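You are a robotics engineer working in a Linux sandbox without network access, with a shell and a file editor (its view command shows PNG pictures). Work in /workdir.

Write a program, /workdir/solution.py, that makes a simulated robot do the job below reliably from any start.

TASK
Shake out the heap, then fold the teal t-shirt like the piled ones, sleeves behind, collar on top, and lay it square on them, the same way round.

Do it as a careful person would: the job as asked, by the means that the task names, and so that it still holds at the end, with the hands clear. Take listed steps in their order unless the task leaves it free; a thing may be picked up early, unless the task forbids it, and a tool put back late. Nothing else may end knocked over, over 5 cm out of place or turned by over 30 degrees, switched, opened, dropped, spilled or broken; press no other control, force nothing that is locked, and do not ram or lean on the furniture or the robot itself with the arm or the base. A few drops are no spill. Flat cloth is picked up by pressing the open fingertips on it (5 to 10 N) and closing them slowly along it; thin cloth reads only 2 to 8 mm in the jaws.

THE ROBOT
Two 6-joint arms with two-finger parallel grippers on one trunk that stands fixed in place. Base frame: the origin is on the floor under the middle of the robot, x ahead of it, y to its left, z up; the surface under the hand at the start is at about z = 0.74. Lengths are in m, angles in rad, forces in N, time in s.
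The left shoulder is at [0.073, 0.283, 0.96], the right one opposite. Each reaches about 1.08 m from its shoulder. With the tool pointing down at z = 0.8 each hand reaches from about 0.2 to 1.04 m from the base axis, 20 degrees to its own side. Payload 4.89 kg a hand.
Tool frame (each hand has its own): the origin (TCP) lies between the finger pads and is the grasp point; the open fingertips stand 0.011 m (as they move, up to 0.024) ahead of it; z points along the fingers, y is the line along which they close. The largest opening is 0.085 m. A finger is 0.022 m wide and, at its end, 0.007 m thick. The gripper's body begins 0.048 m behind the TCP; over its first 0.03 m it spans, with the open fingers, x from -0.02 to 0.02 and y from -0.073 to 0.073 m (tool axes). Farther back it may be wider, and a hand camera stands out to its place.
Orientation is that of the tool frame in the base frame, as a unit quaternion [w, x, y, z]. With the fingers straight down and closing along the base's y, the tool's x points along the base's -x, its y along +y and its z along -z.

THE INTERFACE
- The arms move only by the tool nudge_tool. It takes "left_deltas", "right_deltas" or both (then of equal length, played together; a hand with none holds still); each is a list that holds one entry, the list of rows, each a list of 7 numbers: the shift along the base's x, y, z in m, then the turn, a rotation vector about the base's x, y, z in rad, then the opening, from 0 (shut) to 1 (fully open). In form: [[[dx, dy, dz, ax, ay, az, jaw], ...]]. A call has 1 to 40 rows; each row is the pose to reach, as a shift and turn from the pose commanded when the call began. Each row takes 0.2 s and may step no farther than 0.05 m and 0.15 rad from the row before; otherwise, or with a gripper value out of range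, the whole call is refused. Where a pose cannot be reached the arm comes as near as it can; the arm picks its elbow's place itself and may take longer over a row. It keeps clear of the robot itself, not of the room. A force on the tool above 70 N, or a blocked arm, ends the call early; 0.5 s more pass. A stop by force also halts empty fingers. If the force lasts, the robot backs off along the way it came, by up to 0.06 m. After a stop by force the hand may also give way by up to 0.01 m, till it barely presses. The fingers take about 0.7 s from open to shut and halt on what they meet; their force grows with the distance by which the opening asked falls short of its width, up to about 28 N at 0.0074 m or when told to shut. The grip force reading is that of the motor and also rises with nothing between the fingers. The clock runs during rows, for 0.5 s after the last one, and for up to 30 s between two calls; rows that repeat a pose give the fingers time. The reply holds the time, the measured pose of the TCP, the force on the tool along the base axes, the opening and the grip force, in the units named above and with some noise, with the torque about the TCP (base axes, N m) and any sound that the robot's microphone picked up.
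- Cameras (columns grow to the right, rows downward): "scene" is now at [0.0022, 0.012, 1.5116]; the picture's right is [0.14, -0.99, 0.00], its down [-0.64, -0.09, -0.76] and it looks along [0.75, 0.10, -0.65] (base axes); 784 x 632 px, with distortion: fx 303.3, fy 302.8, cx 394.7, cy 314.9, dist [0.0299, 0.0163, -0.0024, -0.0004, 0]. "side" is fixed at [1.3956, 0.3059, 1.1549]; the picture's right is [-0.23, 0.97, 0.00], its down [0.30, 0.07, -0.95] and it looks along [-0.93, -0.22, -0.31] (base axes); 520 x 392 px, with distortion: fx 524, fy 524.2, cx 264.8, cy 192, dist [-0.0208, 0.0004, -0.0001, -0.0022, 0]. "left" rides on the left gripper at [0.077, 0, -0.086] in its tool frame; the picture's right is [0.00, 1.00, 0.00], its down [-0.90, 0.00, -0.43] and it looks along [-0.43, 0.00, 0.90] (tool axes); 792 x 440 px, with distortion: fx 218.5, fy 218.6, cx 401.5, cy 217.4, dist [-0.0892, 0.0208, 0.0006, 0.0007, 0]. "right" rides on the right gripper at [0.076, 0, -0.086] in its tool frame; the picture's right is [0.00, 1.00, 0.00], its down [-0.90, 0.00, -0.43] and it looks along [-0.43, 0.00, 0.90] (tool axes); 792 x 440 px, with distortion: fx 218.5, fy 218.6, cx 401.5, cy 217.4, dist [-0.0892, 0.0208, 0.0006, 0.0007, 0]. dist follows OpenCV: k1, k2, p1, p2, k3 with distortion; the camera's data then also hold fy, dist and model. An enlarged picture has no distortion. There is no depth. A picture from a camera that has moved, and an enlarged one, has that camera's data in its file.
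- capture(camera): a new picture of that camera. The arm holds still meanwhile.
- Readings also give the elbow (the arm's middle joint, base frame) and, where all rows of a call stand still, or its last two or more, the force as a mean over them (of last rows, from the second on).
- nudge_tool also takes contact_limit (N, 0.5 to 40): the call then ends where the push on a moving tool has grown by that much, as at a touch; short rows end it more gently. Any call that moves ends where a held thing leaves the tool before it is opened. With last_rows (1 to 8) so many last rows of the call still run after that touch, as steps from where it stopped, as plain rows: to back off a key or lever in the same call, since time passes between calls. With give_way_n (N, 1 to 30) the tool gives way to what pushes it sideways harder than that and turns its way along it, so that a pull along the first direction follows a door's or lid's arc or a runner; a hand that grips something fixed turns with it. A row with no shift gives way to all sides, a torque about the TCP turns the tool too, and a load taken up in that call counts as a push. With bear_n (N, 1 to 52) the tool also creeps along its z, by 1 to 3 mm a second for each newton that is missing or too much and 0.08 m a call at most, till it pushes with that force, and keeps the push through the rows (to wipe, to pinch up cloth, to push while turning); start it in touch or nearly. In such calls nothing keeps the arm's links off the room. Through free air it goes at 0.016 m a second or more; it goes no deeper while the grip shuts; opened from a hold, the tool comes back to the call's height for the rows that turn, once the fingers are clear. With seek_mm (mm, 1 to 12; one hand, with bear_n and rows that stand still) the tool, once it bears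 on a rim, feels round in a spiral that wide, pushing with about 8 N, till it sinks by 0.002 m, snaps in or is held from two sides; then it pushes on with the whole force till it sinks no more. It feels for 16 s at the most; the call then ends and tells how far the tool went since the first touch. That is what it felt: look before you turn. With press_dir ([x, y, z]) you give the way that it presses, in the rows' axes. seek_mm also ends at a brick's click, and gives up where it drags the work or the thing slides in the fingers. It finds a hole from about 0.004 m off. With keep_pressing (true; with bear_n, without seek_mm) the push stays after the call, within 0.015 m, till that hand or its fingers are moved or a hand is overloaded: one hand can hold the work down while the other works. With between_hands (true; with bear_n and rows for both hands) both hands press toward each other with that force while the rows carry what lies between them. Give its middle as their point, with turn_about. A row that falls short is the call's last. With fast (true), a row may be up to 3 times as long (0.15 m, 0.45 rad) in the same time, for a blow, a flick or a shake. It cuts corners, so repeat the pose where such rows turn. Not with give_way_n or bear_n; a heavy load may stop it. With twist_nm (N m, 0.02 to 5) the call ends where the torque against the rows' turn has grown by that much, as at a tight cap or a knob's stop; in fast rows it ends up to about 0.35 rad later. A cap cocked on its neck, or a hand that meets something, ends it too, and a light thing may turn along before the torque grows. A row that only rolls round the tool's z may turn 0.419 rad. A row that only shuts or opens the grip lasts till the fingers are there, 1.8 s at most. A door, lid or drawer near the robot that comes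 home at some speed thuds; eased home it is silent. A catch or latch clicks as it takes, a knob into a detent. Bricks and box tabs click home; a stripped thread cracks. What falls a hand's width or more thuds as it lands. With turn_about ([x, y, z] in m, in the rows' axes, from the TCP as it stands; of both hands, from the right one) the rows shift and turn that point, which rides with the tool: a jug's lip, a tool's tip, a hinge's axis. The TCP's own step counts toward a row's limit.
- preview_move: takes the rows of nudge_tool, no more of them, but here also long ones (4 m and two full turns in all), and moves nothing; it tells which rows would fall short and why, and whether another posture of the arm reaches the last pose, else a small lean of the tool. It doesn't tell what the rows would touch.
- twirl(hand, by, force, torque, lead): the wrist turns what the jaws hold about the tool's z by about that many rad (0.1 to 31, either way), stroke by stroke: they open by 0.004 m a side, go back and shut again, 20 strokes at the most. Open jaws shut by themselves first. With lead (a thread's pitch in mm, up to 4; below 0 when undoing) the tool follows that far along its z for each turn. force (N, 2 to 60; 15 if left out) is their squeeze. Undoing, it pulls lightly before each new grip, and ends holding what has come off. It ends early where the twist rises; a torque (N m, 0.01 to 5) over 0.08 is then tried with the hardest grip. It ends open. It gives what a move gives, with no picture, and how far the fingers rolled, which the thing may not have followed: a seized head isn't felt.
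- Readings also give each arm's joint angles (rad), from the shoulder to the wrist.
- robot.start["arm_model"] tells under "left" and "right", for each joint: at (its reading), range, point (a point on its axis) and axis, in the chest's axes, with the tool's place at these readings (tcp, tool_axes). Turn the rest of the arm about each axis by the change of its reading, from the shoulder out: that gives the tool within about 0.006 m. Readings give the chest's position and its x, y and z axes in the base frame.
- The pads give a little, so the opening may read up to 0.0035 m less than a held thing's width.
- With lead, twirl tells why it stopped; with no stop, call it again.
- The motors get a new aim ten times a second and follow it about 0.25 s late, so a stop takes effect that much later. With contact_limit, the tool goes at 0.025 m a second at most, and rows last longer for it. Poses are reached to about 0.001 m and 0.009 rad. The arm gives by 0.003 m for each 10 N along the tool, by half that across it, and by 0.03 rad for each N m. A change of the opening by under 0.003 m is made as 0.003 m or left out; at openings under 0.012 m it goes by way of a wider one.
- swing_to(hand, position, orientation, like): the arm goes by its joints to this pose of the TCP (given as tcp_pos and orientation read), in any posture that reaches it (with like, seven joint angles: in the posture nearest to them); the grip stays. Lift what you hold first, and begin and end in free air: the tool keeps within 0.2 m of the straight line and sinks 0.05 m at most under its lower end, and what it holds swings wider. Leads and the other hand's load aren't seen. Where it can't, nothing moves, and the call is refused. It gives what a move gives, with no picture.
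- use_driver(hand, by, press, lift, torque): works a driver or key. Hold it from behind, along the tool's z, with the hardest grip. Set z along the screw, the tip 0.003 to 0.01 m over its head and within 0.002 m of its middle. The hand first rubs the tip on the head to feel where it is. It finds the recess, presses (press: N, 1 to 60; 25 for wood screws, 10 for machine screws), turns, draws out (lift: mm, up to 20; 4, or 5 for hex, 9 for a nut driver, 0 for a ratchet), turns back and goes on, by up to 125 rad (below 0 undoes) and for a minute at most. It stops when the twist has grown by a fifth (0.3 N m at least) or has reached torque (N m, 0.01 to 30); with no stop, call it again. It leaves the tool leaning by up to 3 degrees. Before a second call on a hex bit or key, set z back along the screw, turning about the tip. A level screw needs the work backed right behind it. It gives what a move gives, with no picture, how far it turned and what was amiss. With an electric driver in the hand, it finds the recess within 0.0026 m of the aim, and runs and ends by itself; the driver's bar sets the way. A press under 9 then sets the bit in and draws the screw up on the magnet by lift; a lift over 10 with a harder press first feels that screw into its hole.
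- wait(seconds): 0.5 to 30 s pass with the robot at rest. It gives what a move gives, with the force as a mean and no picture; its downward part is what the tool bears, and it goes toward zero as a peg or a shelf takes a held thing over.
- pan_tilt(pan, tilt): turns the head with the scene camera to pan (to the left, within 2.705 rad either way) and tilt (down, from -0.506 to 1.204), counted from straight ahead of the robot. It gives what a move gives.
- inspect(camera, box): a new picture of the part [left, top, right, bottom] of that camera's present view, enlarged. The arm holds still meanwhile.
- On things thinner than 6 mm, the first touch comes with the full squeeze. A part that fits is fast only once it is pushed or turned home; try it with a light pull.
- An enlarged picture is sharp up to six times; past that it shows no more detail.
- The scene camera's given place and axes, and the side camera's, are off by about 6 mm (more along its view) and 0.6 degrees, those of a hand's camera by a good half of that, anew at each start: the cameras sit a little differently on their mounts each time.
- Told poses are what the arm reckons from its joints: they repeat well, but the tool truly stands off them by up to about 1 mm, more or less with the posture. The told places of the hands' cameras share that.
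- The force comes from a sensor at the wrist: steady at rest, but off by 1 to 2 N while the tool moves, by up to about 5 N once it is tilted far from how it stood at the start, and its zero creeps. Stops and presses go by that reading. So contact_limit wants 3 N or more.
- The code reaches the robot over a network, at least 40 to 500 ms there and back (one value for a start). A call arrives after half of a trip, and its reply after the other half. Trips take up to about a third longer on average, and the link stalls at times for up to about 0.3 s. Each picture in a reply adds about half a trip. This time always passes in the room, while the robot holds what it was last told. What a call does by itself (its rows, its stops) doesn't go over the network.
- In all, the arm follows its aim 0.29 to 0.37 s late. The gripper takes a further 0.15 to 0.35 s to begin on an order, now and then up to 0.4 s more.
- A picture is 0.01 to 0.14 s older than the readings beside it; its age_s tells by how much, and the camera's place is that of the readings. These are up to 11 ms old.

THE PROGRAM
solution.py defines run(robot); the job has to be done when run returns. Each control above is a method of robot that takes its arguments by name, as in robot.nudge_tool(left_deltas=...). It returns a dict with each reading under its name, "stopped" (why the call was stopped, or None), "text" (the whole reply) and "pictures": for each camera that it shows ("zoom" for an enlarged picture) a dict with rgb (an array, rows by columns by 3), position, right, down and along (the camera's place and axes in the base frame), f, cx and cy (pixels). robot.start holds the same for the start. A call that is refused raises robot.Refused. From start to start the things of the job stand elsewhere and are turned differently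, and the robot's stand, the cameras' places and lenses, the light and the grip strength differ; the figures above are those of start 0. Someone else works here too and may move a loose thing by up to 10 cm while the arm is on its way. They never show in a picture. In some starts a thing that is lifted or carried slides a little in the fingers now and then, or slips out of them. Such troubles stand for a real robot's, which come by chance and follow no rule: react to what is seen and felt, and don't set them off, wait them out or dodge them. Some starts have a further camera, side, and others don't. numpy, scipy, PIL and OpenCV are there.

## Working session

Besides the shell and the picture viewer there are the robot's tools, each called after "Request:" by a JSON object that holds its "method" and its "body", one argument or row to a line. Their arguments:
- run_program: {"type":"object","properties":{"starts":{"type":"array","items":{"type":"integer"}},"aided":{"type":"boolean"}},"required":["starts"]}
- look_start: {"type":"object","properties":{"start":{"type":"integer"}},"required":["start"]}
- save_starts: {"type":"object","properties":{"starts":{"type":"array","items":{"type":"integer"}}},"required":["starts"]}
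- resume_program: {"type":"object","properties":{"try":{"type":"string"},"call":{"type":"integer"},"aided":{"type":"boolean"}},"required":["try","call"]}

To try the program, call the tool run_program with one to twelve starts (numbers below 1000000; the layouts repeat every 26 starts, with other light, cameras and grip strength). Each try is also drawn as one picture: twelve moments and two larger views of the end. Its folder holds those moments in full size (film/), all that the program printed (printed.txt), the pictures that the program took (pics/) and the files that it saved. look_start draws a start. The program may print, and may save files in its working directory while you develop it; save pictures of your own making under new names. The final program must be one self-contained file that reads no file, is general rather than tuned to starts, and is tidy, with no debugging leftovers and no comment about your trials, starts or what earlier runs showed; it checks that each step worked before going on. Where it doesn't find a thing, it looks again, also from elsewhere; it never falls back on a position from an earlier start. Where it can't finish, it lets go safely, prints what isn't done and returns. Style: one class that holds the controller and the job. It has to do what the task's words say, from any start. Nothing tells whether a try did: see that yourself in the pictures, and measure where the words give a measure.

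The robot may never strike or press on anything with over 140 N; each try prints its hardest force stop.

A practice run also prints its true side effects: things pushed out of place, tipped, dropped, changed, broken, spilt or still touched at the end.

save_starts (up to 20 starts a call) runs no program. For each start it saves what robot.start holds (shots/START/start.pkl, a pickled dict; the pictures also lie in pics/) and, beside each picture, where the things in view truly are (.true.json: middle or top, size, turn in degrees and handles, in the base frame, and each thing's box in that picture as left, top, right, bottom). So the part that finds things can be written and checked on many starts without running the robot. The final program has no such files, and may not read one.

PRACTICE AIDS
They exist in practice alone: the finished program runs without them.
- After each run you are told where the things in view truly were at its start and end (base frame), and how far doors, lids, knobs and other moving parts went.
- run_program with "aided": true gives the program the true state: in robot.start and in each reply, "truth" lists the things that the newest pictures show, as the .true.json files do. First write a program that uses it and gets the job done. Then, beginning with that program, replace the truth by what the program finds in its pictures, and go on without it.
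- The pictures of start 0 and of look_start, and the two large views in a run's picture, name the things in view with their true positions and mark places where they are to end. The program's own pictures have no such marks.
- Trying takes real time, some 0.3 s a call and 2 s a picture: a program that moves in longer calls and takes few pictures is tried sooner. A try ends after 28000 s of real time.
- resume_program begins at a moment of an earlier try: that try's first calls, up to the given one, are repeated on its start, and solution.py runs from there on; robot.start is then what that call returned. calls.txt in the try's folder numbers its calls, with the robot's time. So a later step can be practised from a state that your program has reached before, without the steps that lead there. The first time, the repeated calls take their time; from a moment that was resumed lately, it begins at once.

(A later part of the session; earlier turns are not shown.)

```bash
cd /workdir; ls; ls dev tools runs | head -120; wc -l dev/core.py; sed -n 1,420p dev/core.py
```

```text
dev
pics
runs
shots
solution.py
start0
tools
view
dev:
__pycache__
base.py
base_old.py
core.py
core_006.py
core_007.py
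core_008.py
dbg.py
keys.pkl
layouts.pkl

runs:
003_start19
003_start2
004_start12
004_start13
004_start19
004_start2
004_start22
004_start3
005_start0
005_start1
005_start12
005_start13
005_start19
005_start2
005_start20
005_start22
005_start23
005_start3
005_start5
005_start9
006_start12
006_start14
006_start15
006_start18
006_start19
006_start20
006_start21
006_start22
006_start24
006_start25
006_start7
006_start8
007_start0
007_start10
007_start13
007_start17
007_start2
007_start20
007_start22
007_start23
007_start35
007_start5
007_start6
007_start9
008_start0
008_start10
008_start11
008_start13
008_start17
008_start2
008_start20
008_start23
008_start35
008_start5
008_start6
008_start9
009_start0
010_start0

tools:
all4.sh
big.py
cam.py
col.py
crop.py
feas.py
lay2.py
layouts.py
meas.py
mock.py
offline.py
ov.py
ov2.py
sheet.py
show.py
synth.py
t_clear.py
t_end.py
t_fit.py
t_line.py
t_loc.py
t_moved.py
t_pack.py
t_pile.py
t_reach.py
t_sites.py
t_strip.py
t_table.py
t_why.py
1251 dev/core.py
"""Shakes out a heaped t-shirt, folds it like the piled ones and lays it on them."""

import re
from contextlib import suppress
from itertools import islice

import cv2
import numpy as np
from scipy import ndimage, optimize
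from scipy.spatial.transform import Rotation

HANDS = ("left", "right")
OTHER = {"left": "right", "right": "left"}
SIDE = {"left": 1, "right": -1}
UP = np.array([0.0, 0.0, 1.0])
DOWN = Rotation.from_quat([0, 1, 0, 0])

# The map of the table: size of a cell, place of the first cell, number of cells along x and y.
CELL = 0.0025
ORIGIN = np.array([0.1, -1.1])
GRID = (540, 900)

# The flat t-shirt, from the middle of its neck: x to the side, y toward the collar.
SLEEVE = np.array([0.272, -0.108])
HEM = np.array([0.172, -0.45])
HALF_OUTLINE = np.array([(0, 0), (0.04, 0.002), (0.055, 0.012), (0.072, -0.003), (0.15, -0.032), SLEEVE,
                         (0.222, -0.19), (0.175, -0.175), HEM, (0, HEM[1])])
OUTLINE = np.vstack([HALF_OUTLINE, HALF_OUTLINE[-2:0:-1] * [-1, 1]])
PRINT = np.array([0.0, -0.165])
MIDDLE = np.array([0.0, -0.2])

SPLAY = 0.17  # how far two hands that work close together lean apart
CORNER_JAW = 0.35  # narrow enough to pinch up only the top layer
FOLD_JAW = 0.6  # wide enough to pinch up all layers
SLEEVE_ROOT = 0.18  # from the middle of the shirt to where it is held for spreading
TILT = 0.04
FLING = 0.0
HALF_STRIP = 0.105  # from the middle of the shirt to its side folds
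BULGE = 0.007  # how far a fold rolls out beyond the line where it was pinched
FAR = -0.009
REVERSE = 0.04
SLANT = 0.01
PULL = 0.015
WIPE = 0.0
INSET = 0.012
TOP_HALF = 0.244  # from the collar to the fold across the shirt
DRAG = 0.01
HALF_INSET = 0.02
HALF_TAUT = 0.008
TIME_ALLOWED = 600.0


def unit(v):
    v = np.asarray(v, float)
    return v / max(np.linalg.norm(v), 1e-9)


def heading(a):
    return np.array([np.cos(a), np.sin(a)])


def angle_of(v):
    return np.arctan2(v[1], v[0])


def across(v):
    return np.array([-v[1], v[0]])


def axes_at(a):
    return np.array([heading(a), across(heading(a))])


def wrap(a, period=2 * np.pi):
    return (a + period / 2) % period - period / 2


def norm(v):
    return np.linalg.norm(v, axis=-1)


class ShirtFolder:
    """A pose is [x, y, z, yaw, lean x, lean y, jaw]; the lean is the fingers' tilt from straight down."""

    def __init__(self, robot):
        self.robot = robot
        self.state = robot.start
        self.table_z = 0.74
        self.jaw = {h: 1.0 for h in HANDS}
        self.arms = {h: self.read_arm(h) for h in HANDS}
        self.cells = np.stack(np.meshgrid(*map(np.arange, GRID), indexing="ij"), -1) * CELL + ORIGIN
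        self.pattern = self.signed_distance(self.fill(OUTLINE + self.cells[GRID[0] // 2, GRID[1] // 2]))
        self.pictures = {}
        self.troubles = (RuntimeError, robot.Refused)
        self.chance = np.random.default_rng(0)
        self.pile = None
        self.grabs = 0
        self.opened = 0.0
        self.spreads = 0
        self.refolds = 0
        self.strips = 0
        self.held_side = 0
        self.far_error = 0.0
        self.dead_ends = {h: 0 for h in HANDS}

    # ------------------------------------------------------------------ the arms

    def read_arm(self, hand):
        model = self.state["arm_model"][hand]
        point = np.array(model["point"])
        normal = np.array(model["axis"][1])

        def span(a, b):
            d = point[b] - point[a]
            return norm(d - normal * (d @ normal))

        return dict(base=point[0] + self.state["chest position"], upper=span(1, 3), fore=span(3, 4),
                    offset=(point[5] - point[0]) @ normal, wrist=abs((point[6] - point[5]) @ model["axis"][5]),
                    tool=abs((model["tcp"] - point[5]) @ model["axis"][6]))

    @staticmethod
    def rotation(pose):
        return Rotation.from_rotvec([pose[5], -pose[4], 0]) * Rotation.from_rotvec([0, 0, pose[3]]) * DOWN

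    def bearing(self, hand, xy):
        """The direction in which the arm points when its hand is over xy."""
        arm = self.arms[hand]
        d = np.asarray(xy)[:2] - arm["base"][:2]
        return angle_of(d) - np.arcsin(np.clip(arm["offset"] / max(norm(d), 1e-6), -1, 1))

    def pose(self, hand):
        w, x, y, z = self.state[hand + "_orientation"]
        turn = Rotation.from_quat([x, y, z, w])
        axis = turn.apply(UP)
        lean = unit(axis[:2]) * np.arccos(np.clip(-axis[2], -1, 1))
        yaw = (Rotation.from_rotvec([lean[1], -lean[0], 0]).inv() * turn * DOWN.inv()).as_rotvec()[2]
        position = np.array(self.state[hand + "_tcp_pos"])
        ahead = self.bearing(hand, position - axis * self.arms[hand]["tool"])
        return np.array([*position, ahead + wrap(yaw - ahead), *lean, self.jaw[hand]])

    def solve(self, hand, pose):
        """The reach to spare at a pose (below 0 if there is none), and balls that fill the arm's links."""
        arm = self.arms[hand]
        tx, ty, tz = self.rotation(pose).as_matrix().T
        tcp, base, upper, fore = pose[:3], arm["base"], arm["upper"], arm["fore"]
        flange = tcp - arm["tool"] * tz
        ahead = self.bearing(hand, flange)
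        radial = np.append(heading(ahead), 0)
        normal = np.array([-radial[1], radial[0], 0])
        side = normal * arm["offset"]
        link = unit(np.cross(tz, normal))
        wrist = flange - arm["wrist"] * link - side
        out, high = (wrist - base) @ radial, (wrist - base)[2]
        length = np.hypot(out, high)
        bend = np.arccos(np.clip((upper ** 2 + length ** 2 - fore ** 2) / (2 * upper * length), -1, 1))
        rise = np.arctan2(high, out) + bend
        elbow = base + upper * (np.cos(rise) * radial + np.sin(rise) * UP)
        roll = np.arctan2(np.cross(link, tx) @ tz, -link @ tx)
        spare = min(upper + fore - 0.012 - length, out - 0.12, 0.92 - abs(tz @ normal),
                    2.98 - max(abs(roll), abs(pose[3] - ahead)))
        spread = (0.03 + 0.025 * pose[6]) * ty
        tips = (0.004 + 0.0425 * pose[6]) * ty
        links = [(base, base + 1.25 * side, 0.07), (base + side, elbow + side, 0.062),
                 (elbow + 1.25 * side, elbow, 0.07), (elbow, wrist, 0.052),
                 (wrist - 0.1 * side, wrist + side, 0.05), (wrist + side - 0.02 * link, flange, 0.05),
                 (flange - 0.015 * tz, tcp - 0.088 * tz, 0.044),
                 (tcp - 0.08 * tz, tcp + 0.077 * tx - 0.086 * tz, 0.025)]
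        for sign in (1, -1):
            links += [(tcp - 0.1 * tz + 0.4 * sign * spread, tcp - 0.05 * tz + sign * spread, 0.024),
                      (tcp - 0.04 * tz + sign * tips, tcp + 0.005 * tz + sign * tips, 0.014)]
        a, b, radius = map(np.array, zip(*links))
        centres = a[:, None] + np.linspace(0, 1, 8)[:, None] * (b - a)[:, None]
        return spare, np.c_[centres.reshape(-1, 3), np.repeat(radius, 8)]

    def clearance(self, poses):
        """The gap between the two arms; a hand without a pose is taken where it is."""
        a, b = (self.solve(h, poses[h] if h in poses else self.pose(h))[1] for h in HANDS)
        return (norm(a[:, None, :3] - b[None, :, :3]) - a[:, None, 3] - b[None, :, 3]).min()

    def aim(self, hand, xy, height, yaw=None, lean=(0, 0), jaw=None):
        """A pose at a height over the table, leaning outward by as much more as the arm's reach needs."""
        ahead = self.bearing(hand, xy)
        yaw = ahead if yaw is None else np.clip(yaw, ahead - 2.85, ahead + 2.85)
        outward = unit(xy - self.arms[hand]["base"][:2])
        jaw = self.jaw[hand] if jaw is None else jaw
        best = None
        for more in np.arange(0, min(1.35, 0.6 + 4 * height) - outward @ lean, 0.05).tolist() or [0]:
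            pose = np.array([*xy, self.table_z + height, yaw, *(lean + outward * more), jaw])
            spare = self.solve(hand, pose)[0]
            if spare > 0.005:
                return pose
            if best is None or spare > best[0] + 1e-3:
                best = spare, pose
        return best[1]

    @staticmethod
    def raised(pose, by, jaw=None):
        return np.array([pose[0], pose[1], pose[2] + by, *pose[3:6], pose[6] if jaw is None else jaw])

    # -------------------------------------------------------------------- moving

    def call(self, name, **arguments):
        reply = getattr(self.robot, name)(**arguments)
        if "left_tcp_pos" in reply:
            self.state = reply
        return reply

    def route(self, legs, start=None):
        """Turns legs (goals by hand, speed in m/s, least number of rows) into one pose a row for each hand."""
        here = dict(start or {h: self.pose(h) for h in HANDS if any(h in leg[0] for leg in legs)})
        paths = {h: [] for h in here}
        for goals, speed, *least in legs:
            steps = {h: goals[h] - here[h] if h in goals else np.zeros(7) for h in here}
            rate = np.clip(speed * 0.56, 0.12, 0.38)
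            rows = max(max(norm(d[:3]) / (0.2 * speed), norm(d[3:6]) / rate) for d in steps.values())
            rows = max(int(np.ceil(rows - 1e-6)), 1, *least)
            for h, step in steps.items():
                paths[h] += [here[h] + step * (k + 1) / rows for k in range(rows)]
                here[h] = here[h] + step
        return paths

    def gap_on(self, legs, start=None):
        """The least gap between the arms along the legs."""
        paths = self.route([(leg[0], 0.6) for leg in legs], start)
        return min(self.clearance(dict(zip(paths, poses))) for poses in zip(*paths.values()))

    def transit(self, goals):
        """Legs that take empty hands to their goals; one after the other, or by a wider way, if the arms would meet."""
        ways = [[goals]]
        for hand in goals if len(goals) == 2 else ():
            other = OTHER[hand]
            ways += [[{hand: goals[hand]}, goals], [{other: self.aside(other, goals[hand])}, {hand: goals[hand]}, goals]]
        ways = [[(poses, 0.6, 2) for poses in way] for way in ways]
        enough = min(0.03, self.clearance(goals) - 0.008)
        return next((way for way in ways if self.gap_on(way) > enough), None) or max(ways, key=self.gap_on)

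    def move(self, *legs, **options):
        """Plays the legs; raises RuntimeError if the robot stops them unasked or stays well short of them."""
        if any(leg[1] > 0.22 for leg in legs):
            options["fast"] = True
        paths = {hand: np.array(path) for hand, path in self.route(legs).items()}
        done, count = 0, max(map(len, paths.values()))
        while done < count:
            for hand, path in paths.items():
                start = self.pose(hand)
                rows, turn = [], np.zeros(3)
                for pose in path[done:done + 40]:
                    short = (self.rotation(pose) * self.rotation(start).inv()).as_rotvec()
                    turn = min((short, short - 2 * np.pi * unit(short)), key=lambda t: norm(t - turn))
                    rows.append(np.r_[pose[:3] - start[:3], turn, np.clip(pose[6], 0, 1)].tolist())
                options[hand + "_deltas"] = [rows]
            reply = self.call("nudge_tool", **options)
            cut = re.search(r"row (\d+)", reply["text"]) if reply["stopped"] or "out of reach" in reply["text"] else None
            done += int(cut[1]) if cut else len(rows)
            self.jaw.update({hand: path[done - 1, 6] for hand, path in paths.items()})
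            if reply["stopped"]:
                if "contact_limit" in options:
                    return
                raise RuntimeError(reply["stopped"])
            if cut:
                if max(norm(self.pose(hand)[:3] - path[done - 1, :3]) for hand, path in paths.items()) > 0.04:
                    raise RuntimeError("a hand could not reach its place")
                return self.move(*[({h: p[k] for h, p in paths.items()}, 0.7 if "fast" in options else 0.22) for k in range(done, count)],
                                 **{k: v for k, v in options.items() if "deltas" not in k}) if done < count else None

    # ------------------------------------------------------------------- the map

    @staticmethod
    def to_cell(xy):
        return (np.asarray(xy)[..., :2] - ORIGIN) / CELL

    def sample(self, layer, xy):
        i, j = np.moveaxis(np.round(self.to_cell(xy)).astype(int), -1, 0)
        return layer[i.clip(0, GRID[0] - 1), j.clip(0, GRID[1] - 1)]

    def fill(self, polygon):
        mask = np.zeros(GRID, np.uint8)
        cv2.fillPoly(mask, [np.round(self.to_cell(polygon)[:, ::-1] * 8).astype(np.int32)], 1, shift=3)
        return mask > 0

    @staticmethod
    def distance_from(mask):
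        return cv2.distanceTransform((~mask).astype(np.uint8), cv2.DIST_L2, 5) * CELL

    def signed_distance(self, mask):
        return self.distance_from(mask) - self.distance_from(~mask) + np.where(mask, CELL / 2, -CELL / 2)

    @staticmethod
    def morph(mask, operation, size):
        return cv2.morphologyEx(mask.astype(np.uint8), operation,
                                cv2.getStructuringElement(cv2.MORPH_ELLIPSE, (size, size))) > 0

    @staticmethod
    def blobs(mask, least):
        """The connected parts of a mask that have at least this area, holes filled, the largest first."""
        outlines = cv2.findContours(mask.astype(np.uint8), cv2.RETR_EXTERNAL, cv2.CHAIN_APPROX_NONE)[0]
        return [cv2.drawContours(np.zeros(GRID, np.uint8), [o], -1, 1, -1) > 0
                for o in sorted(outlines, key=cv2.contourArea, reverse=True) if cv2.contourArea(o) * CELL ** 2 >= least]

    @staticmethod
    def rim(mask):
        outlines = cv2.findContours(mask.astype(np.uint8), cv2.RETR_EXTERNAL, cv2.CHAIN_APPROX_NONE)[0]
        return max(outlines, key=len)[:, 0, ::-1] * CELL + ORIGIN

    def hull(self, mask):
        return self.fill(cv2.convexHull(self.rim(mask).astype(np.float32))[:, 0])

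    # -------------------------------------------------------------------- seeing

    @staticmethod
    def project(picture, points):
        d = points - picture["position"]
        depth = d @ picture["along"]
        safe = np.maximum(depth, 0.005)
        x, y = d @ picture["right"] / safe, d @ picture["down"] / safe
        k1, k2, p1, p2, k3 = picture.get("dist", np.zeros(5))
        r2 = np.minimum(x * x + y * y, 5.0)
        gain = 1 + r2 * (k1 + r2 * (k2 + r2 * k3))
        u = x * gain + 2 * p1 * x * y + p2 * (r2 + 2 * x * x)
        v = y * gain + 2 * p2 * x * y + p1 * (r2 + 2 * y * y)
        return picture["f"] * u + picture["cx"], picture.get("fy", picture["f"]) * v + picture["cy"], depth

    def photo(self, camera):
        return self.with_arms(self.call("capture", camera=camera)["pictures"][camera])

    def with_arms(self, picture):
        """Adds to a picture the mask of what the arms hide in it."""
        hidden = np.zeros(picture["rgb"].shape[:2], np.uint8)
        cos, sin = heading(np.linspace(0, 2 * np.pi, 12, endpoint=False))[..., None]
        balls = np.vstack([self.solve(h, self.pose(h))[1] for h in HANDS])
        sight = balls[:, :3] - picture["position"]
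        a = np.cross(sight, [0.3, 0.5, 0.8])
        b = np.cross(sight, a)
        rings = cos * (a / (norm(a)[:, None] + 1e-9))[:, None] + sin * (b / (norm(b)[:, None] + 1e-9))[:, None]
        spots = np.stack(self.project(picture, balls[:, None, :3] + 1.15 * balls[:, None, 3:] * rings), -1)
        for link, distance in zip(spots.reshape(-1, 8, 12, 3), norm(sight).reshape(-1, 8)):
            for k in range(7 if distance.min() > 0.03 else 0):
                outline = link[k:k + 2].reshape(-1, 3)
                outline = outline[outline[:, 2] > 0.006, :2].clip(-3000, 3000).astype(np.int32)
                if len(outline) > 2:
                    cv2.fillConvexPoly(hidden, cv2.convexHull(outline), 1)
        return dict(picture, hidden=cv2.dilate(hidden, np.ones((7, 7), np.uint8)))

    def from_above(self, picture, z):
        """The picture laid on the level z: its colours in the map's cells, and which cells it shows."""
        nodes = self.cells[::4, ::4] + 1.5 * CELL
        fields = self.project(picture, np.dstack([nodes, np.full(nodes.shape[:2], z)]))
        u, v, depth = (cv2.resize(f.astype(np.float32), GRID[::-1]) for f in fields)
        colours = cv2.remap(picture["rgb"], u, v, cv2.INTER_LINEAR)
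        hidden = cv2.remap(picture["hidden"], u, v, cv2.INTER_NEAREST, borderValue=1)
        return cv2.GaussianBlur(colours.astype(np.float32), (0, 0), 0.7), (hidden == 0) & (depth > 0.02)

    @staticmethod
    def is_teal(colours):
        r, g, b = np.moveaxis(colours + 1, -1, 0)
        return (g > 1.12 * r + 1) & (b > 0.85 * r + 1) & (g > 0.97 * b)

    def chart(self, z):
        """Where the newest pictures show teal cloth on the level z, and where the red band of its print."""
        shown, bare, teal, red = (np.zeros(GRID, bool) for _ in range(4))
        for camera, picture in self.pictures.items():
            colours, seen = self.from_above(picture, z)
            if camera == "scene":
                seen &= ~shown
            cloth = seen & self.is_teal(colours)
            lit = seen & ~cloth & (colours[..., 0] > 35)
            near = lit & (self.distance_from(self.morph(cloth, cv2.MORPH_OPEN, 7)) < 0.1)
            if near.sum() > 200:
                redness = colours[..., 0] / (colours[..., 1] + 1)
                red |= near & (redness > 1.17 * np.median(redness[near]))
            bare |= lit
            teal |= cloth
            shown |= seen
        return self.morph(self.morph(teal & ~bare, cv2.MORPH_OPEN, 3), cv2.MORPH_CLOSE, 3), red

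    def print_in(self, outline, teal, red):
        """The gaps in the teal inside an outline that are the print: enclosed by cloth, or with the red band."""
        gaps, count = ndimage.label(self.morph(outline & ~teal, cv2.MORPH_OPEN, 3))
        inner = self.morph(outline, cv2.MORPH_ERODE, 3)
        labels = np.arange(1, count + 1)
        size, banded, exposed = (ndimage.sum_labels(m, gaps, labels) for m in (gaps > 0, red, ~inner))
        return np.isin(gaps, labels[(size > 30) & ((banded > 12) | (exposed == 0))])

    def lookout(self, hand, spot, height):
        """A pose from which the hand's camera looks down on a spot."""
        base = self.arms[hand]["base"][:2]
        spot = base + unit(spot - base) * max(norm(spot - base), 0.36)
        for back in np.arange(0, 1.0, 0.02):
            xy = spot + unit(base - spot) * back
            lean = unit(spot - xy) * min(0.7, 0.8 * np.arctan2(back, height))
            pose = np.array([*xy, self.table_z + height, self.bearing(hand, xy), *lean, 1.0])
            if self.solve(hand, pose)[0] > 0.01:
                break
        return pose

    def aside(self, hand, *poses):
        """A pose for an idle hand that keeps it clear of these poses of the other one."""
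        for turn in np.arange(-0.2, 1.3, 0.15):
            pose = self.lookout(hand, self.arms[hand]["base"][:2] + 0.55 * heading(SIDE[hand] * turn), 0.4)
            if min(self.clearance({hand: pose, OTHER[hand]: p}) for p in poses) > 0.12:
                break
        return pose

    def look(self, spot, hands=HANDS, apart=0.15, height=0.4):
        """Brings the free hands over a spot and takes pictures with their cameras and the head's."""
        side = across(unit(spot))
        for more in np.arange(0, 0.5, 0.03):
            poses = {h: self.lookout(h, spot + side * SIDE[h] * (apart + more), height) for h in hands}
            if self.clearance(poses) > 0.05:
                break
        self.move(*self.transit(poses))
        self.pictures = {camera: self.photo(camera) for camera in (*hands, "scene")}

    # ----------------------------------------------------------- table and pile

    def find_table(self, picture, things):
        """Grows a rectangle from the things on the table out to where the wood ends; maps the free wood."""
        colours, seen = self.from_above(picture, self.table_z)
        gap = self.distance_from(things)
        seen &= gap > 0.015
```

```bash
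cd /workdir; sed -n 420,850p dev/core.py
```

```text
        seen &= gap > 0.015
        tone = np.log(cv2.GaussianBlur(colours, (0, 0), 0.8) + 8)
        wood = np.median(tone[seen & (gap < 0.1)], axis=0)
        grey = tone.mean(-1)
        tint = np.abs(tone[..., 0] - tone[..., 1] - wood[0] + wood[1])
        near = self.morph(seen & (gap < 0.3), cv2.MORPH_ERODE, 7) & (np.abs(cv2.blur(grey, (9, 9)) - wood.mean()) < 0.4)
        slope = (cv2.Sobel(grey, cv2.CV_32F, 0, 1) + 1j * cv2.Sobel(grey, cv2.CV_32F, 1, 0))[near]
        axes = axes_at(np.angle(np.sum(np.minimum(np.abs(slope), 0.5) ** 2 * np.exp(4j * np.angle(slope)))) / 4)
        middle = self.cells[things].mean(0) @ axes.T
        limits = np.array([middle - 0.15, middle + 0.15]).T
        other = (tint > 0.1) | (np.abs(grey - wood.mean()) > 0.55)
        for axis, end in [(0, 0), (0, 1), (1, 0), (1, 1)] * 3:
            out = middle[axis] + (2 * end - 1) * np.arange(0.0, 1.3, 0.005)
            along = np.linspace(limits[1 - axis, 0] + 0.02, limits[1 - axis, 1] - 0.02, 60)
            spots = out[:, None, None] * axes[axis] + along[None, :, None] * axes[1 - axis]
            inside = ((self.to_cell(spots) >= 0) & (self.to_cell(spots) < GRID)).all(-1)
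            known = self.sample(seen, spots) & inside
            known = known[4:] & known[:-4]
            level = self.sample(grey, spots)
            change = (np.abs(level[4:] - level[:-4]) > 0.13) | self.sample(other, spots)[4:]
            edge = ((change & known).sum(1) > 0.6 * known.sum(1)) & (known.sum(1) >= 8)
            edge = ndimage.minimum_filter1d(edge, 3, origin=-1) | ~inside[4:].any(1)
            limits[axis, end] = out[np.argmax(edge) + 3] if edge.any() else out[-1]
        local = self.cells @ axes.T
        self.table = np.minimum(local - limits[:, 0], limits[:, 1] - local).min(-1)
        self.clutter = self.morph(seen & (gap > 0.06) & (self.table > 0.02) & (tint > 0.2), cv2.MORPH_OPEN, 7)

    def box_of(self, mask, motif):
        """The rectangle round a folded shirt: its middle, width, length and the direction of its collar."""
        (y, x), _, degrees = cv2.minAreaRect((self.rim(mask)[:, ::-1] * 1000).astype(np.float32))
        away = np.array([x, y]) / 1000 - self.cells[motif].mean(0)
        turn = angle_of(away) + wrap(-np.radians(degrees) - angle_of(away), np.pi / 2)
        local = self.cells[mask] @ axes_at(turn).T
        low, high = np.percentile(local, [2, 98], axis=0)
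        length, width = (high - low) / 0.96
        return dict(middle=(low + high) / 2 @ axes_at(turn), width=width, length=length, turn=turn,
                    filled=mask.sum() * CELL ** 2 / (width * length))

    def find_pile(self, z, near=None):
        """The well-filled teal rectangle with a print on it, on the level z."""
        teal, red = self.chart(z)
        boxes = []
        for blob in self.blobs(teal, 0.02):
            hull = self.hull(blob)
            motif = self.print_in(self.morph(hull, cv2.MORPH_ERODE, 5), teal, red)
            if motif.sum() * CELL ** 2 > 0.002:
                boxes.append(self.box_of(blob | motif | self.morph(motif, cv2.MORPH_DILATE, 7) & hull, motif))
        boxes = [b for b in boxes if b["filled"] > 0.88 and 0.75 < b["width"] / b["length"] < 1.15 and b["length"] < 0.33
                 and (near is None or norm(b["middle"] - near) < 0.16)]
        return dict(max(boxes, key=lambda b: b["filled"]), z=z) if boxes else None

    def level_of(self, middle, low, high):
        """The height at which the two hands' cameras agree best on the print near a place."""
        window = norm(self.cells - middle) < 0.12

        def mismatch(z):
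            views = [self.from_above(self.pictures[h], z) for h in HANDS]
            both = window & views[0][1] & views[1][1]
            return -np.corrcoef(*(colours[both, 0] for colours, _ in views))[0, 1] if both.sum() > 500 else 1.0

        return optimize.minimize_scalar(mismatch, bounds=(low, high), method="bounded", options=dict(xatol=0.001)).x

    def feel_top(self, xy, guess):
        """The height of the pile, by a light touch."""
        hand = min(HANDS, key=lambda h: norm(xy - self.arms[h]["base"][:2]))
        above = self.aim(hand, xy, guess - self.table_z + 0.05, jaw=0.0)
        self.move(*self.transit({hand: self.raised(above, 0.1), OTHER[hand]: self.aside(OTHER[hand], above)}), ({hand: above}, 0.3))
        self.move(({hand: self.raised(above, -0.05)}, 0.012), contact_limit=3.0)
        top = self.pose(hand)[2] - 0.023
        self.move(({hand: self.raised(above, 0.12)}, 0.5))
        return top

    def outline_of(self, box, margin=0.0):
        corners = np.array([[1, 1], [1, -1], [-1, -1], [-1, 1]]) * (np.array([box["length"], box["width"]]) / 2 + margin)
        return box["middle"] + corners @ axes_at(box["turn"])

    def set_pile(self, pile):
        self.pile, self.known_sites = pile, {}
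        self.off_pile = self.signed_distance(self.fill(self.outline_of(pile)))
        self.room = np.minimum(np.minimum(self.table, self.off_pile), self.distance_from(self.clutter) - 0.05)

    def measure_pile(self, near, top=None):
        """Looks closely at the pile; feels for its height if that is not known."""
        for apart in (0.13, 0.2, 0.28):
            self.look(near, apart=apart, height=0.17 + apart)
            top = top or self.feel_top(near, self.level_of(near, self.table_z + 0.01, self.table_z + 0.12))
            pile = self.find_pile(top - 0.01, near)
            if pile:
                return self.set_pile(dict(pile, top=top))
        raise RuntimeError("the pile is not in sight")

    def track_pile(self):
        """Follows the pile if the newest pictures show that it was moved."""
        pile = self.find_pile(self.pile["top"] - 0.01, self.pile["middle"])
        if pile and norm(pile["middle"] - self.pile["middle"]) > 0.03:
            self.set_pile(dict(self.pile, middle=pile["middle"], turn=pile["turn"]))

    def teal_things(self, picture, near, within):
        colours, seen = self.from_above(picture, self.table_z)
        teal = self.is_teal(colours) & seen & (norm(self.cells - near) < within)
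        return np.any([np.zeros(GRID, bool), *self.blobs(teal, 0.006)[:2]], axis=0)

    def survey(self):
        """Finds the table, the pile and the heap, turning the head and looking again if need be."""
        for pan in (None, 0.0, -0.6, 0.6):
            if pan is not None:
                self.call("pan_tilt", pan=pan, tilt=0.8)
            things = self.teal_things(self.photo("scene"), (0, 0), 1.3)
            if not things.any():
                continue
            self.spot = self.cells[things].mean(0)
            self.look(self.spot, apart=0.2 if pan is None else 0.12 + 0.3 * abs(pan))
            things |= self.teal_things(self.pictures["scene"], self.spot, 0.45)
            pile = self.find_pile(self.table_z + 0.035)
            if pile:
                self.find_table(self.pictures["scene"], things)
                self.measure_pile(pile["middle"])
                heap = things & (self.off_pile > 0.05)
                if heap.any():
                    self.spot = self.cells[heap].mean(0)
                return
        raise RuntimeError("the pile is not in sight")

    # ----------------------------------------------------------------- the shirt

    def find_shirt(self):
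        """The shirt on the table and its print, from the newest pictures."""
        teal, red = self.chart(self.table_z + 0.004)
        teal &= (self.table > 0.004) & (self.off_pile > 0.015) & ~self.clutter
        parts = self.blobs(self.morph(teal, cv2.MORPH_CLOSE, 25), 0.006)
        if not parts:
            return None
        motif = self.print_in(parts[0], teal, red)
        mask = self.blobs(self.morph(parts[0] & teal | motif, cv2.MORPH_CLOSE, 5), 0)[0]
        self.spot = self.cells[mask].mean(0)
        return mask, motif & mask

    def locate(self):
        """Looks for the shirt where it should be, then over the rest of the table."""
        for spot in (self.spot, *(0.65 * heading(a) for a in (0.0, 0.6, -0.6))):
            self.look(spot)
            self.track_pile()
            shirt = self.find_shirt()
            if shirt and norm(self.spot - spot) > 0.15:
                self.look(self.spot)
                shirt = self.find_shirt()
            if shirt:
                return shirt
        return None

    def off_pattern(self, local):
        """How far points, given in the shirt's own axes, lie outside its flat outline."""
        at = np.moveaxis(local / CELL + np.array(GRID) // 2, -1, 0)
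        return ndimage.map_coordinates(self.pattern, at, order=1, mode="nearest")

    def fit(self, mask, motif):
        """Lays the flat outline over the shirt so that it covers it and explains most of its rim."""
        def some(points, count):
            return points[np.linspace(0, len(points) - 1, min(count, len(points))).astype(int)]

        printed = motif.sum() * CELL ** 2 > 0.0006
        rim, body = some(self.rim(mask), 120), some(self.cells[mask], 60)
        marks = some(self.cells[motif], 20 * printed)
        points = np.vstack([rim, body, marks])

        def misfit(places, blur):
            places = np.atleast_2d(places)
            d = points - places[:, None, :2]
            cos, sin = heading(places[:, 2:])
            local = np.stack([d[..., 0] * cos + d[..., 1] * sin, d[..., 1] * cos - d[..., 0] * sin], -1) + MIDDLE
            off = self.off_pattern(local[:, :len(rim) + len(body)])
            cost = np.clip(off / 0.03, 0, 1).mean(1) - np.exp(-0.5 * (off[:, :len(rim)] / blur) ** 2).mean(1)
            if printed:
                cost += 0.3 * np.clip(norm(local[:, -len(marks):] - PRINT) / 0.06 - 1, 0, 1).mean(1)
            return cost

        shifts = np.arange(-0.12, 0.121, 0.03)
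        places = np.stack(np.meshgrid(shifts, shifts, np.arange(0, 2 * np.pi, np.pi / 18)), -1).reshape(-1, 3)
        places[:, :2] += body.mean(0)
        steps = np.vstack([np.zeros(3), np.diag([0.015, 0.015, 0.08])])

        def refine(place, blur):
            return optimize.minimize(lambda p: misfit(p, blur)[0], place, method="Nelder-Mead",
                                     options=dict(initial_simplex=place + steps, xatol=1e-3, fatol=1e-3))

        best = min((refine(p, 0.012) for p in places[np.argsort(misfit(places, 0.022))[:8]]), key=lambda r: r.fun)
        best = refine(best.x, 0.007)
        axes = axes_at(best.x[2])
        origin = best.x[:2] - MIDDLE @ axes
        on_chest = norm((self.cells[motif] - origin) @ axes.T - PRINT) < 0.085
        off = self.off_pattern((rim - origin) @ axes.T)
        return dict(origin=origin, axes=axes, explained=(np.abs(off) < 0.015).mean(), outside=(off > 0.025).mean(),
                    open=(mask & self.fill(origin + OUTLINE @ axes)).sum() / (self.pattern < 0).sum(),
                    front=on_chest.sum() * CELL ** 2 > 0.0005)

    def corner_grip(self, mask, corner):
        """Where to pinch a corner of the cloth, and the direction in which to close the fingers."""
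        points = self.cells[mask]
        inward = unit(points[norm(points - corner) < 0.06].mean(0) - corner)
        return corner + 0.022 * inward, angle_of(inward) + np.pi / 2

    def edge_grip(self, mask, fit, x, top):
        """A grip just inside the shirt's top or bottom edge, at x from its middle, if that edge lies where it should."""
        outward = 1 if top else -1
        edge = np.interp(abs(x), *HALF_OUTLINE[:6].T) if top else HEM[1]
        steps = np.arange(-0.07, 0.05, 0.001)
        line = fit["origin"] + np.c_[np.full(len(steps), x), edge + outward * steps] @ fit["axes"]
        end = np.argmin(self.sample(mask, line))
        if abs(steps[end]) > 0.025:
            return None
        return line[end - 17], angle_of(fit["axes"][0]), np.array([x if fit["front"] else -x, edge - outward * 0.015])

    def cloth_share(self, mask, xy, radius):
        i, j = np.round(self.to_cell(xy)).astype(int)
        window = np.s_[max(i - 25, 0):i + 26, max(j - 25, 0):j + 26]
        return mask[window][norm(self.cells[window] - xy) < radius].mean()

    def free_corners(self, mask, fit):
        """The sleeve tips and hem corners that stand out of the rim, with how well their edges match the flat shirt."""
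        rim = self.rim(mask)
        pattern = self.rim(self.fill(fit["origin"] + OUTLINE @ fit["axes"]))
        found = {}
        for kind, place, outward in (("sleeve", SLEEVE, (1, 0.1)), ("hem", HEM, (0.7, -0.7))):
            for side in (1, -1):
                expected = fit["origin"] + place * [side, 1] @ fit["axes"]
                near = rim[norm(rim - expected) < 0.08]
                if len(near):
                    corner = near[np.argmax(near @ (np.multiply(outward, [side, 1]) @ fit["axes"]))]
                    if norm(corner - expected) < 0.06 and self.cloth_share(mask, corner, 0.04) < 0.42:
                        edges = pattern[norm(pattern - expected) < 0.1] + corner - expected
                        found[kind, side] = corner, (norm(edges[:, None] - rim).min(1) < 0.012).mean()
        return found

    def as_strip(self, mask, motif):
        """The measures of the shirt if it lies print up with both sides folded under."""
        if motif.sum() * CELL ** 2 < 0.003:
            return None
        rim = self.rim(mask)
        along = np.linalg.eigh(np.cov(self.cells[mask].T))[1][:, 1]
        mark = self.cells[motif].mean(0)
        along *= np.sign((mark - self.cells[mask].mean(0)) @ along)
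        axes = np.array([along, across(along)])
        local = (rim - mark) @ axes.T
        hem, collar = np.percentile(local[:, 0], [3, 99])
        if not 0.4 < collar - hem < 0.5:
            return None
        edges, ragged = {}, {}
        for side in (1, -1):
            edge = local[(local[:, 1] * side > 0.03) & (local[:, 0] > hem + 0.025) & (local[:, 0] < collar - 0.055)]
            if len(edge) < 50:
                return None
            edges[side] = np.polyfit(*edge.T, 1)
            ragged[side] = np.abs(edge[:, 1] - np.polyval(edges[side], edge[:, 0])).max()
        widths = np.polyval(edges[1] - edges[-1], [collar - 0.04, hem + 0.02])
        if not (0.13 < widths.min() and widths.max() < 0.29 and max(ragged.values()) < 0.05 and 0.13 < collar < 0.21
                and 0.88 < mask.sum() * CELL ** 2 / widths.mean() / (collar - hem) < 1.1):
            return None
        return dict(mark=mark, axes=axes, collar=collar, hem=hem, edges=edges, widths=widths, ragged=ragged,
                    offset=-np.polyval(edges[1] + edges[-1], 0) / 2)

    def on_pile(self, strip):
        """How far the shirt's middle lies off the pile's, and how far cloth juts over the pile's four edges."""
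        pile, axes = self.pile, axes_at(self.pile["turn"])
        self.look(pile["middle"], apart=0.13, height=0.3)
        stacks = [b for b in self.blobs(self.morph(self.chart(pile["top"] + 0.008)[0], cv2.MORPH_OPEN, 5), 0.01)
                  if (b & (self.off_pile < 0)).any()]
        if not stacks:
            return None
        motif = self.print_in(self.morph(self.hull(stacks[0]), cv2.MORPH_ERODE, 5), *self.chart(pile["top"] + 0.02))
        if motif.sum() * CELL ** 2 < 0.004:
            return None
        local = (self.rim(stacks[0]) - pile["middle"]) @ axes.T
        shift = (self.cells[motif].mean(0) - pile["middle"]) @ axes.T + [strip["collar"] - TOP_HALF / 2, -strip["offset"]]
        return shift, np.array([local.max(0), -local.min(0)]) - np.array([pile["length"], pile["width"]]) / 2

    # ------------------------------------------------------------------ pinching

    def pinch_pose(self, hand, xy, closing, jaw, slack, level=0.0, turn=0.0, lean=(0, 0)):
        """The cost and pose for both fingertips on the cloth round xy, closing about along a direction."""
        ahead = self.bearing(hand, xy)
        options = [(np.inf, None)]
        for twist in sorted(np.linspace(-slack, slack, 2 * int(slack / 0.15) + 1), key=abs):
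            yaw = ahead - turn / 2 + wrap(closing + twist - np.pi / 2 - ahead + turn / 2, np.pi)
            fingers = xy + np.outer([-1, 0, 1], across(heading(yaw))) * 0.055 * jaw
            if level < 0.02 and self.sample(self.off_pile, fingers).min() < 0.025:
                continue
            outward = heading(yaw) * np.sign(np.cos(yaw - ahead))
            for tilt in np.arange(outward @ lean, min(0.56, options[-1][0] - 0.3 * abs(twist)), 0.05):
                height = level + (0.024 - 0.013 * jaw ** 2.4) * np.cos(tilt) + 0.011 * abs(np.sin(tilt))
                pose = np.array([*(xy - outward * 0.012 * tilt), self.table_z + height, yaw, *(outward * tilt), jaw])
                if min(self.solve(hand, self.raised(pose, by))[0] for by in (0, 0.07)) > 0:
                    options.append((0.3 * abs(twist) + tilt, pose))
                    break
        return options[-1]

    def pinch(self, poses):
        """Presses the open fingertips on the cloth and closes them slowly along it; an empty other hand makes way."""
        def at(height):
            return {h: self.raised(p, height) for h, p in poses.items()}

        idle = {h: self.aside(h, *poses.values()) for h in HANDS if h not in poses and not self.holds(h)}
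        self.move(*self.transit({**at(0.08), **idle}), (at(0.02), 0.3), (at(0.003), 0.1))
        here = {h: self.pose(h) for h in poses}
        rows = int(2 + 7 * max(p[6] for p in poses.values()))
        legs = [(here, 0.1, 2)]
        for k in range(1, rows + 3):
            sway, share = 0.001 * (k % 2), max(0, 1 - k / rows)
            legs.append(({h: np.r_[p[:2] + sway * heading(p[3]), p[2:6], p[6] * share] for h, p in here.items()}, 0.1))
        self.move(*legs, bear_n=7.0)
        self.check_grip(poses)

    def holds(self, hand):
        return self.jaw[hand] < 0.01 and self.state[hand + "_grip_width"] > 0.001

    def check_grip(self, hands):
        for hand in hands:
            if not self.holds(hand):
                raise RuntimeError(f"the {hand} hand holds no cloth")

    def release(self, poses, jaw, onward=(0, 0)):
        """Legs that open the hands, move them onward and draw them back along the fingers and up."""
        opened = {h: self.raised(p, 0.004 + 0.04 * jaw * np.sin(norm(p[4:6])), jaw) for h, p in poses.items()}
        moved = {h: p + np.r_[onward, 0.004, 0, 0, 0, 0] for h, p in opened.items()}
        back = {h: p - np.r_[0.05 * self.rotation(p).apply(UP), 0, 0, 0, 0] for h, p in moved.items()}
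        return [(opened, 0.1, 3 if norm(onward) else 2), (moved, 0.1, 2), (back, 0.25), ({h: self.raised(p, 0.07) for h, p in back.items()}, 0.5)]

    def put_down(self, legs, spot):
        """Plays legs that end with the cloth lying round a spot, checks that it came along, and lets go."""
        self.move(*legs)
        self.check_grip(HANDS)
        self.spot = spot
        last, before = (legs[k][0]["left"] + legs[k][0]["right"] for k in (-1, -2))
        self.move(*self.release(legs[-1][0], 0.4, WIPE * unit((last - before)[:2])))

    def carry(self, poses, legs, spot):
        self.pinch(poses)
        self.put_down(legs, spot)

    def let_go(self):
        """Lowers what the hands hold, opens them and takes them out of the way, as far as each of these goes."""
        for hand in HANDS:
            pose = self.pose(hand)
            with suppress(*self.troubles):
                if self.holds(hand) and pose[2] > self.table_z + 0.12:
                    self.move(({hand: self.aim(hand, pose[:2], 0.11, pose[3])}, 0.3))
        for hand in HANDS:
            pose = self.pose(hand)
            with suppress(*self.troubles):
                self.move(({hand: self.raised(pose, 0.004, 0.7)}, 0.1, 4),
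                          ({hand: self.aim(hand, pose[:2], max(0.2, pose[2] - self.table_z), pose[3], jaw=0.7)}, 0.3))
        for hand in HANDS:
            home = self.lookout(hand, self.arms[hand]["base"][:2] + [0.5, 0], 0.35)
            with suppress(*self.troubles):
                self.call("swing_to", hand=hand, position=home[:3].tolist(),
                          orientation=np.roll(self.rotation(home).as_quat(), 1).tolist(),
                          like=list(self.robot.start[hand + "_joint angles"]))

    # ------------------------------------------------------------------ carrying

    def sites(self, cloth, reaches, favoured=0.0):
        """Places and directions, with their least margins; first those with most room for the cloth and reach for the hands.

        The cloth's outline and the hands' points are given ahead and to the left of that place. A hand's
        points come with the reach allowed; the first is where it comes down.
        """
        edges = zip(np.asarray(cloth), np.roll(cloth, 1, 0))
        cloth = np.vstack([np.linspace(a, b, 1 + int(norm(b - a) / 0.04), endpoint=False) for a, b in edges])
        cloth = np.vstack([cloth, (cloth[::4] + cloth.mean(0)) / 2, cloth.mean(0)])
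        places = self.cells[60:400:6, 80:820:6].reshape(-1, 2)
        places = places[(self.sample(self.room, places) > -0.02) & (norm(places) < 1.05), None]
        found = []
        for turn in np.radians(np.arange(-60, 61, 10)):
            room, reach = [self.sample(self.room, places + cloth @ axes_at(turn))], []
            for hand, points in reaches.items():
                points = np.asarray(points)
                spots = places + points[:, :2] @ axes_at(turn)
                radius = norm(spots - self.arms[hand]["base"][:2])
                room.append(self.sample(self.off_pile, spots[:, :1]) - 0.04)
                reach += [points[:, 2] - radius, radius - 0.32, spots[..., 0] - 0.3]
            room, reach = np.hstack(room), np.hstack(reach)
            least = np.minimum(room.min(1), reach.min(1))
            score = (least.clip(None, 0.07) + 0.1 * room.clip(None, 0.15).mean(1) + 0.3 * reach.clip(None, 0.2).mean(1)
                     - 0.015 * abs(turn - favoured))
            for _ in range(5):
                k = score.argmax()
                found.append((score[k], places[k, 0], turn, least[k]))
                score[norm(places[:, 0] - places[k, 0]) < 0.04] = -np.inf
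        return [site[1:] for site in sorted(found, key=lambda site: -site[0])[:40]]

    def plan_hold(self, grips, jaw, slack=0.0, level=0.0, line=None, gap=0.01):
        """The ways for both hands to pinch two grips (place, closing direction, point of the shirt), with their costs."""
        options = []
        for order in (grips, grips[::-1]):
            grip = dict(zip(HANDS, order))
            between = grip["left"][0] - grip["right"][0]
            held = {h: np.asarray(grip[h][2]) for h in HANDS}
            start = wrap(angle_of(between) - np.pi / 2)
            end = line(held) - np.pi / 2 if line else 0.0
            if max(abs(start), abs(end)) > 1.9:
                continue
            splay = SPLAY * (norm(between) < 0.25) * unit(between)
            found = {h: self.pinch_pose(h, *grip[h][:2], jaw, slack, level, end - start, -SIDE[h] * splay) for h in HANDS}
            cost = sum(f[0] for f in found.values()) + abs(start) + abs(end) + 0.7 * (self.as_held(held, MIDDLE)[0] < 0)
            poses = {h: f[1] for h, f in found.items()}
            if np.isfinite(cost) and self.clearance(poses) > gap:
                options.append((cost, poses, held))
        return options

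    @staticmethod
    def cheapest(options):
        return min(options, key=lambda o: o[0])[1:] if options else None

    @staticmethod
    def as_held(held, points):
        """Points of the shirt, print up, as ahead of and left of the middle between the hands that hold it."""
        left = unit(held["left"] - held["right"])
        return (np.asarray(points) - (held["left"] + held["right"]) / 2) @ np.array([-across(left), left]).T

    def hang_of(self, held):
        """Whether a shirt held by one side comes to lie ahead of the hands (1) or behind them, and the hand at its collar."""
        return np.sign(self.as_held(held, MIDDLE)[0]), max(HANDS, key=lambda h: held[h][1])

    def take_both(self, poses):
        """Notes how the two hands hold the cloth: their span, and their yaws from the line between them."""
        left, right = poses["left"], poses["right"]
        line = np.pi / 2 + wrap(angle_of(left - right) - np.pi / 2)
        self.span = norm((left - right)[:2])
        self.twist = {"left": left[3] - line, "right": right[3] - line}
        return (left + right)[:2] / 2, line

    def stretch(self, held):
```

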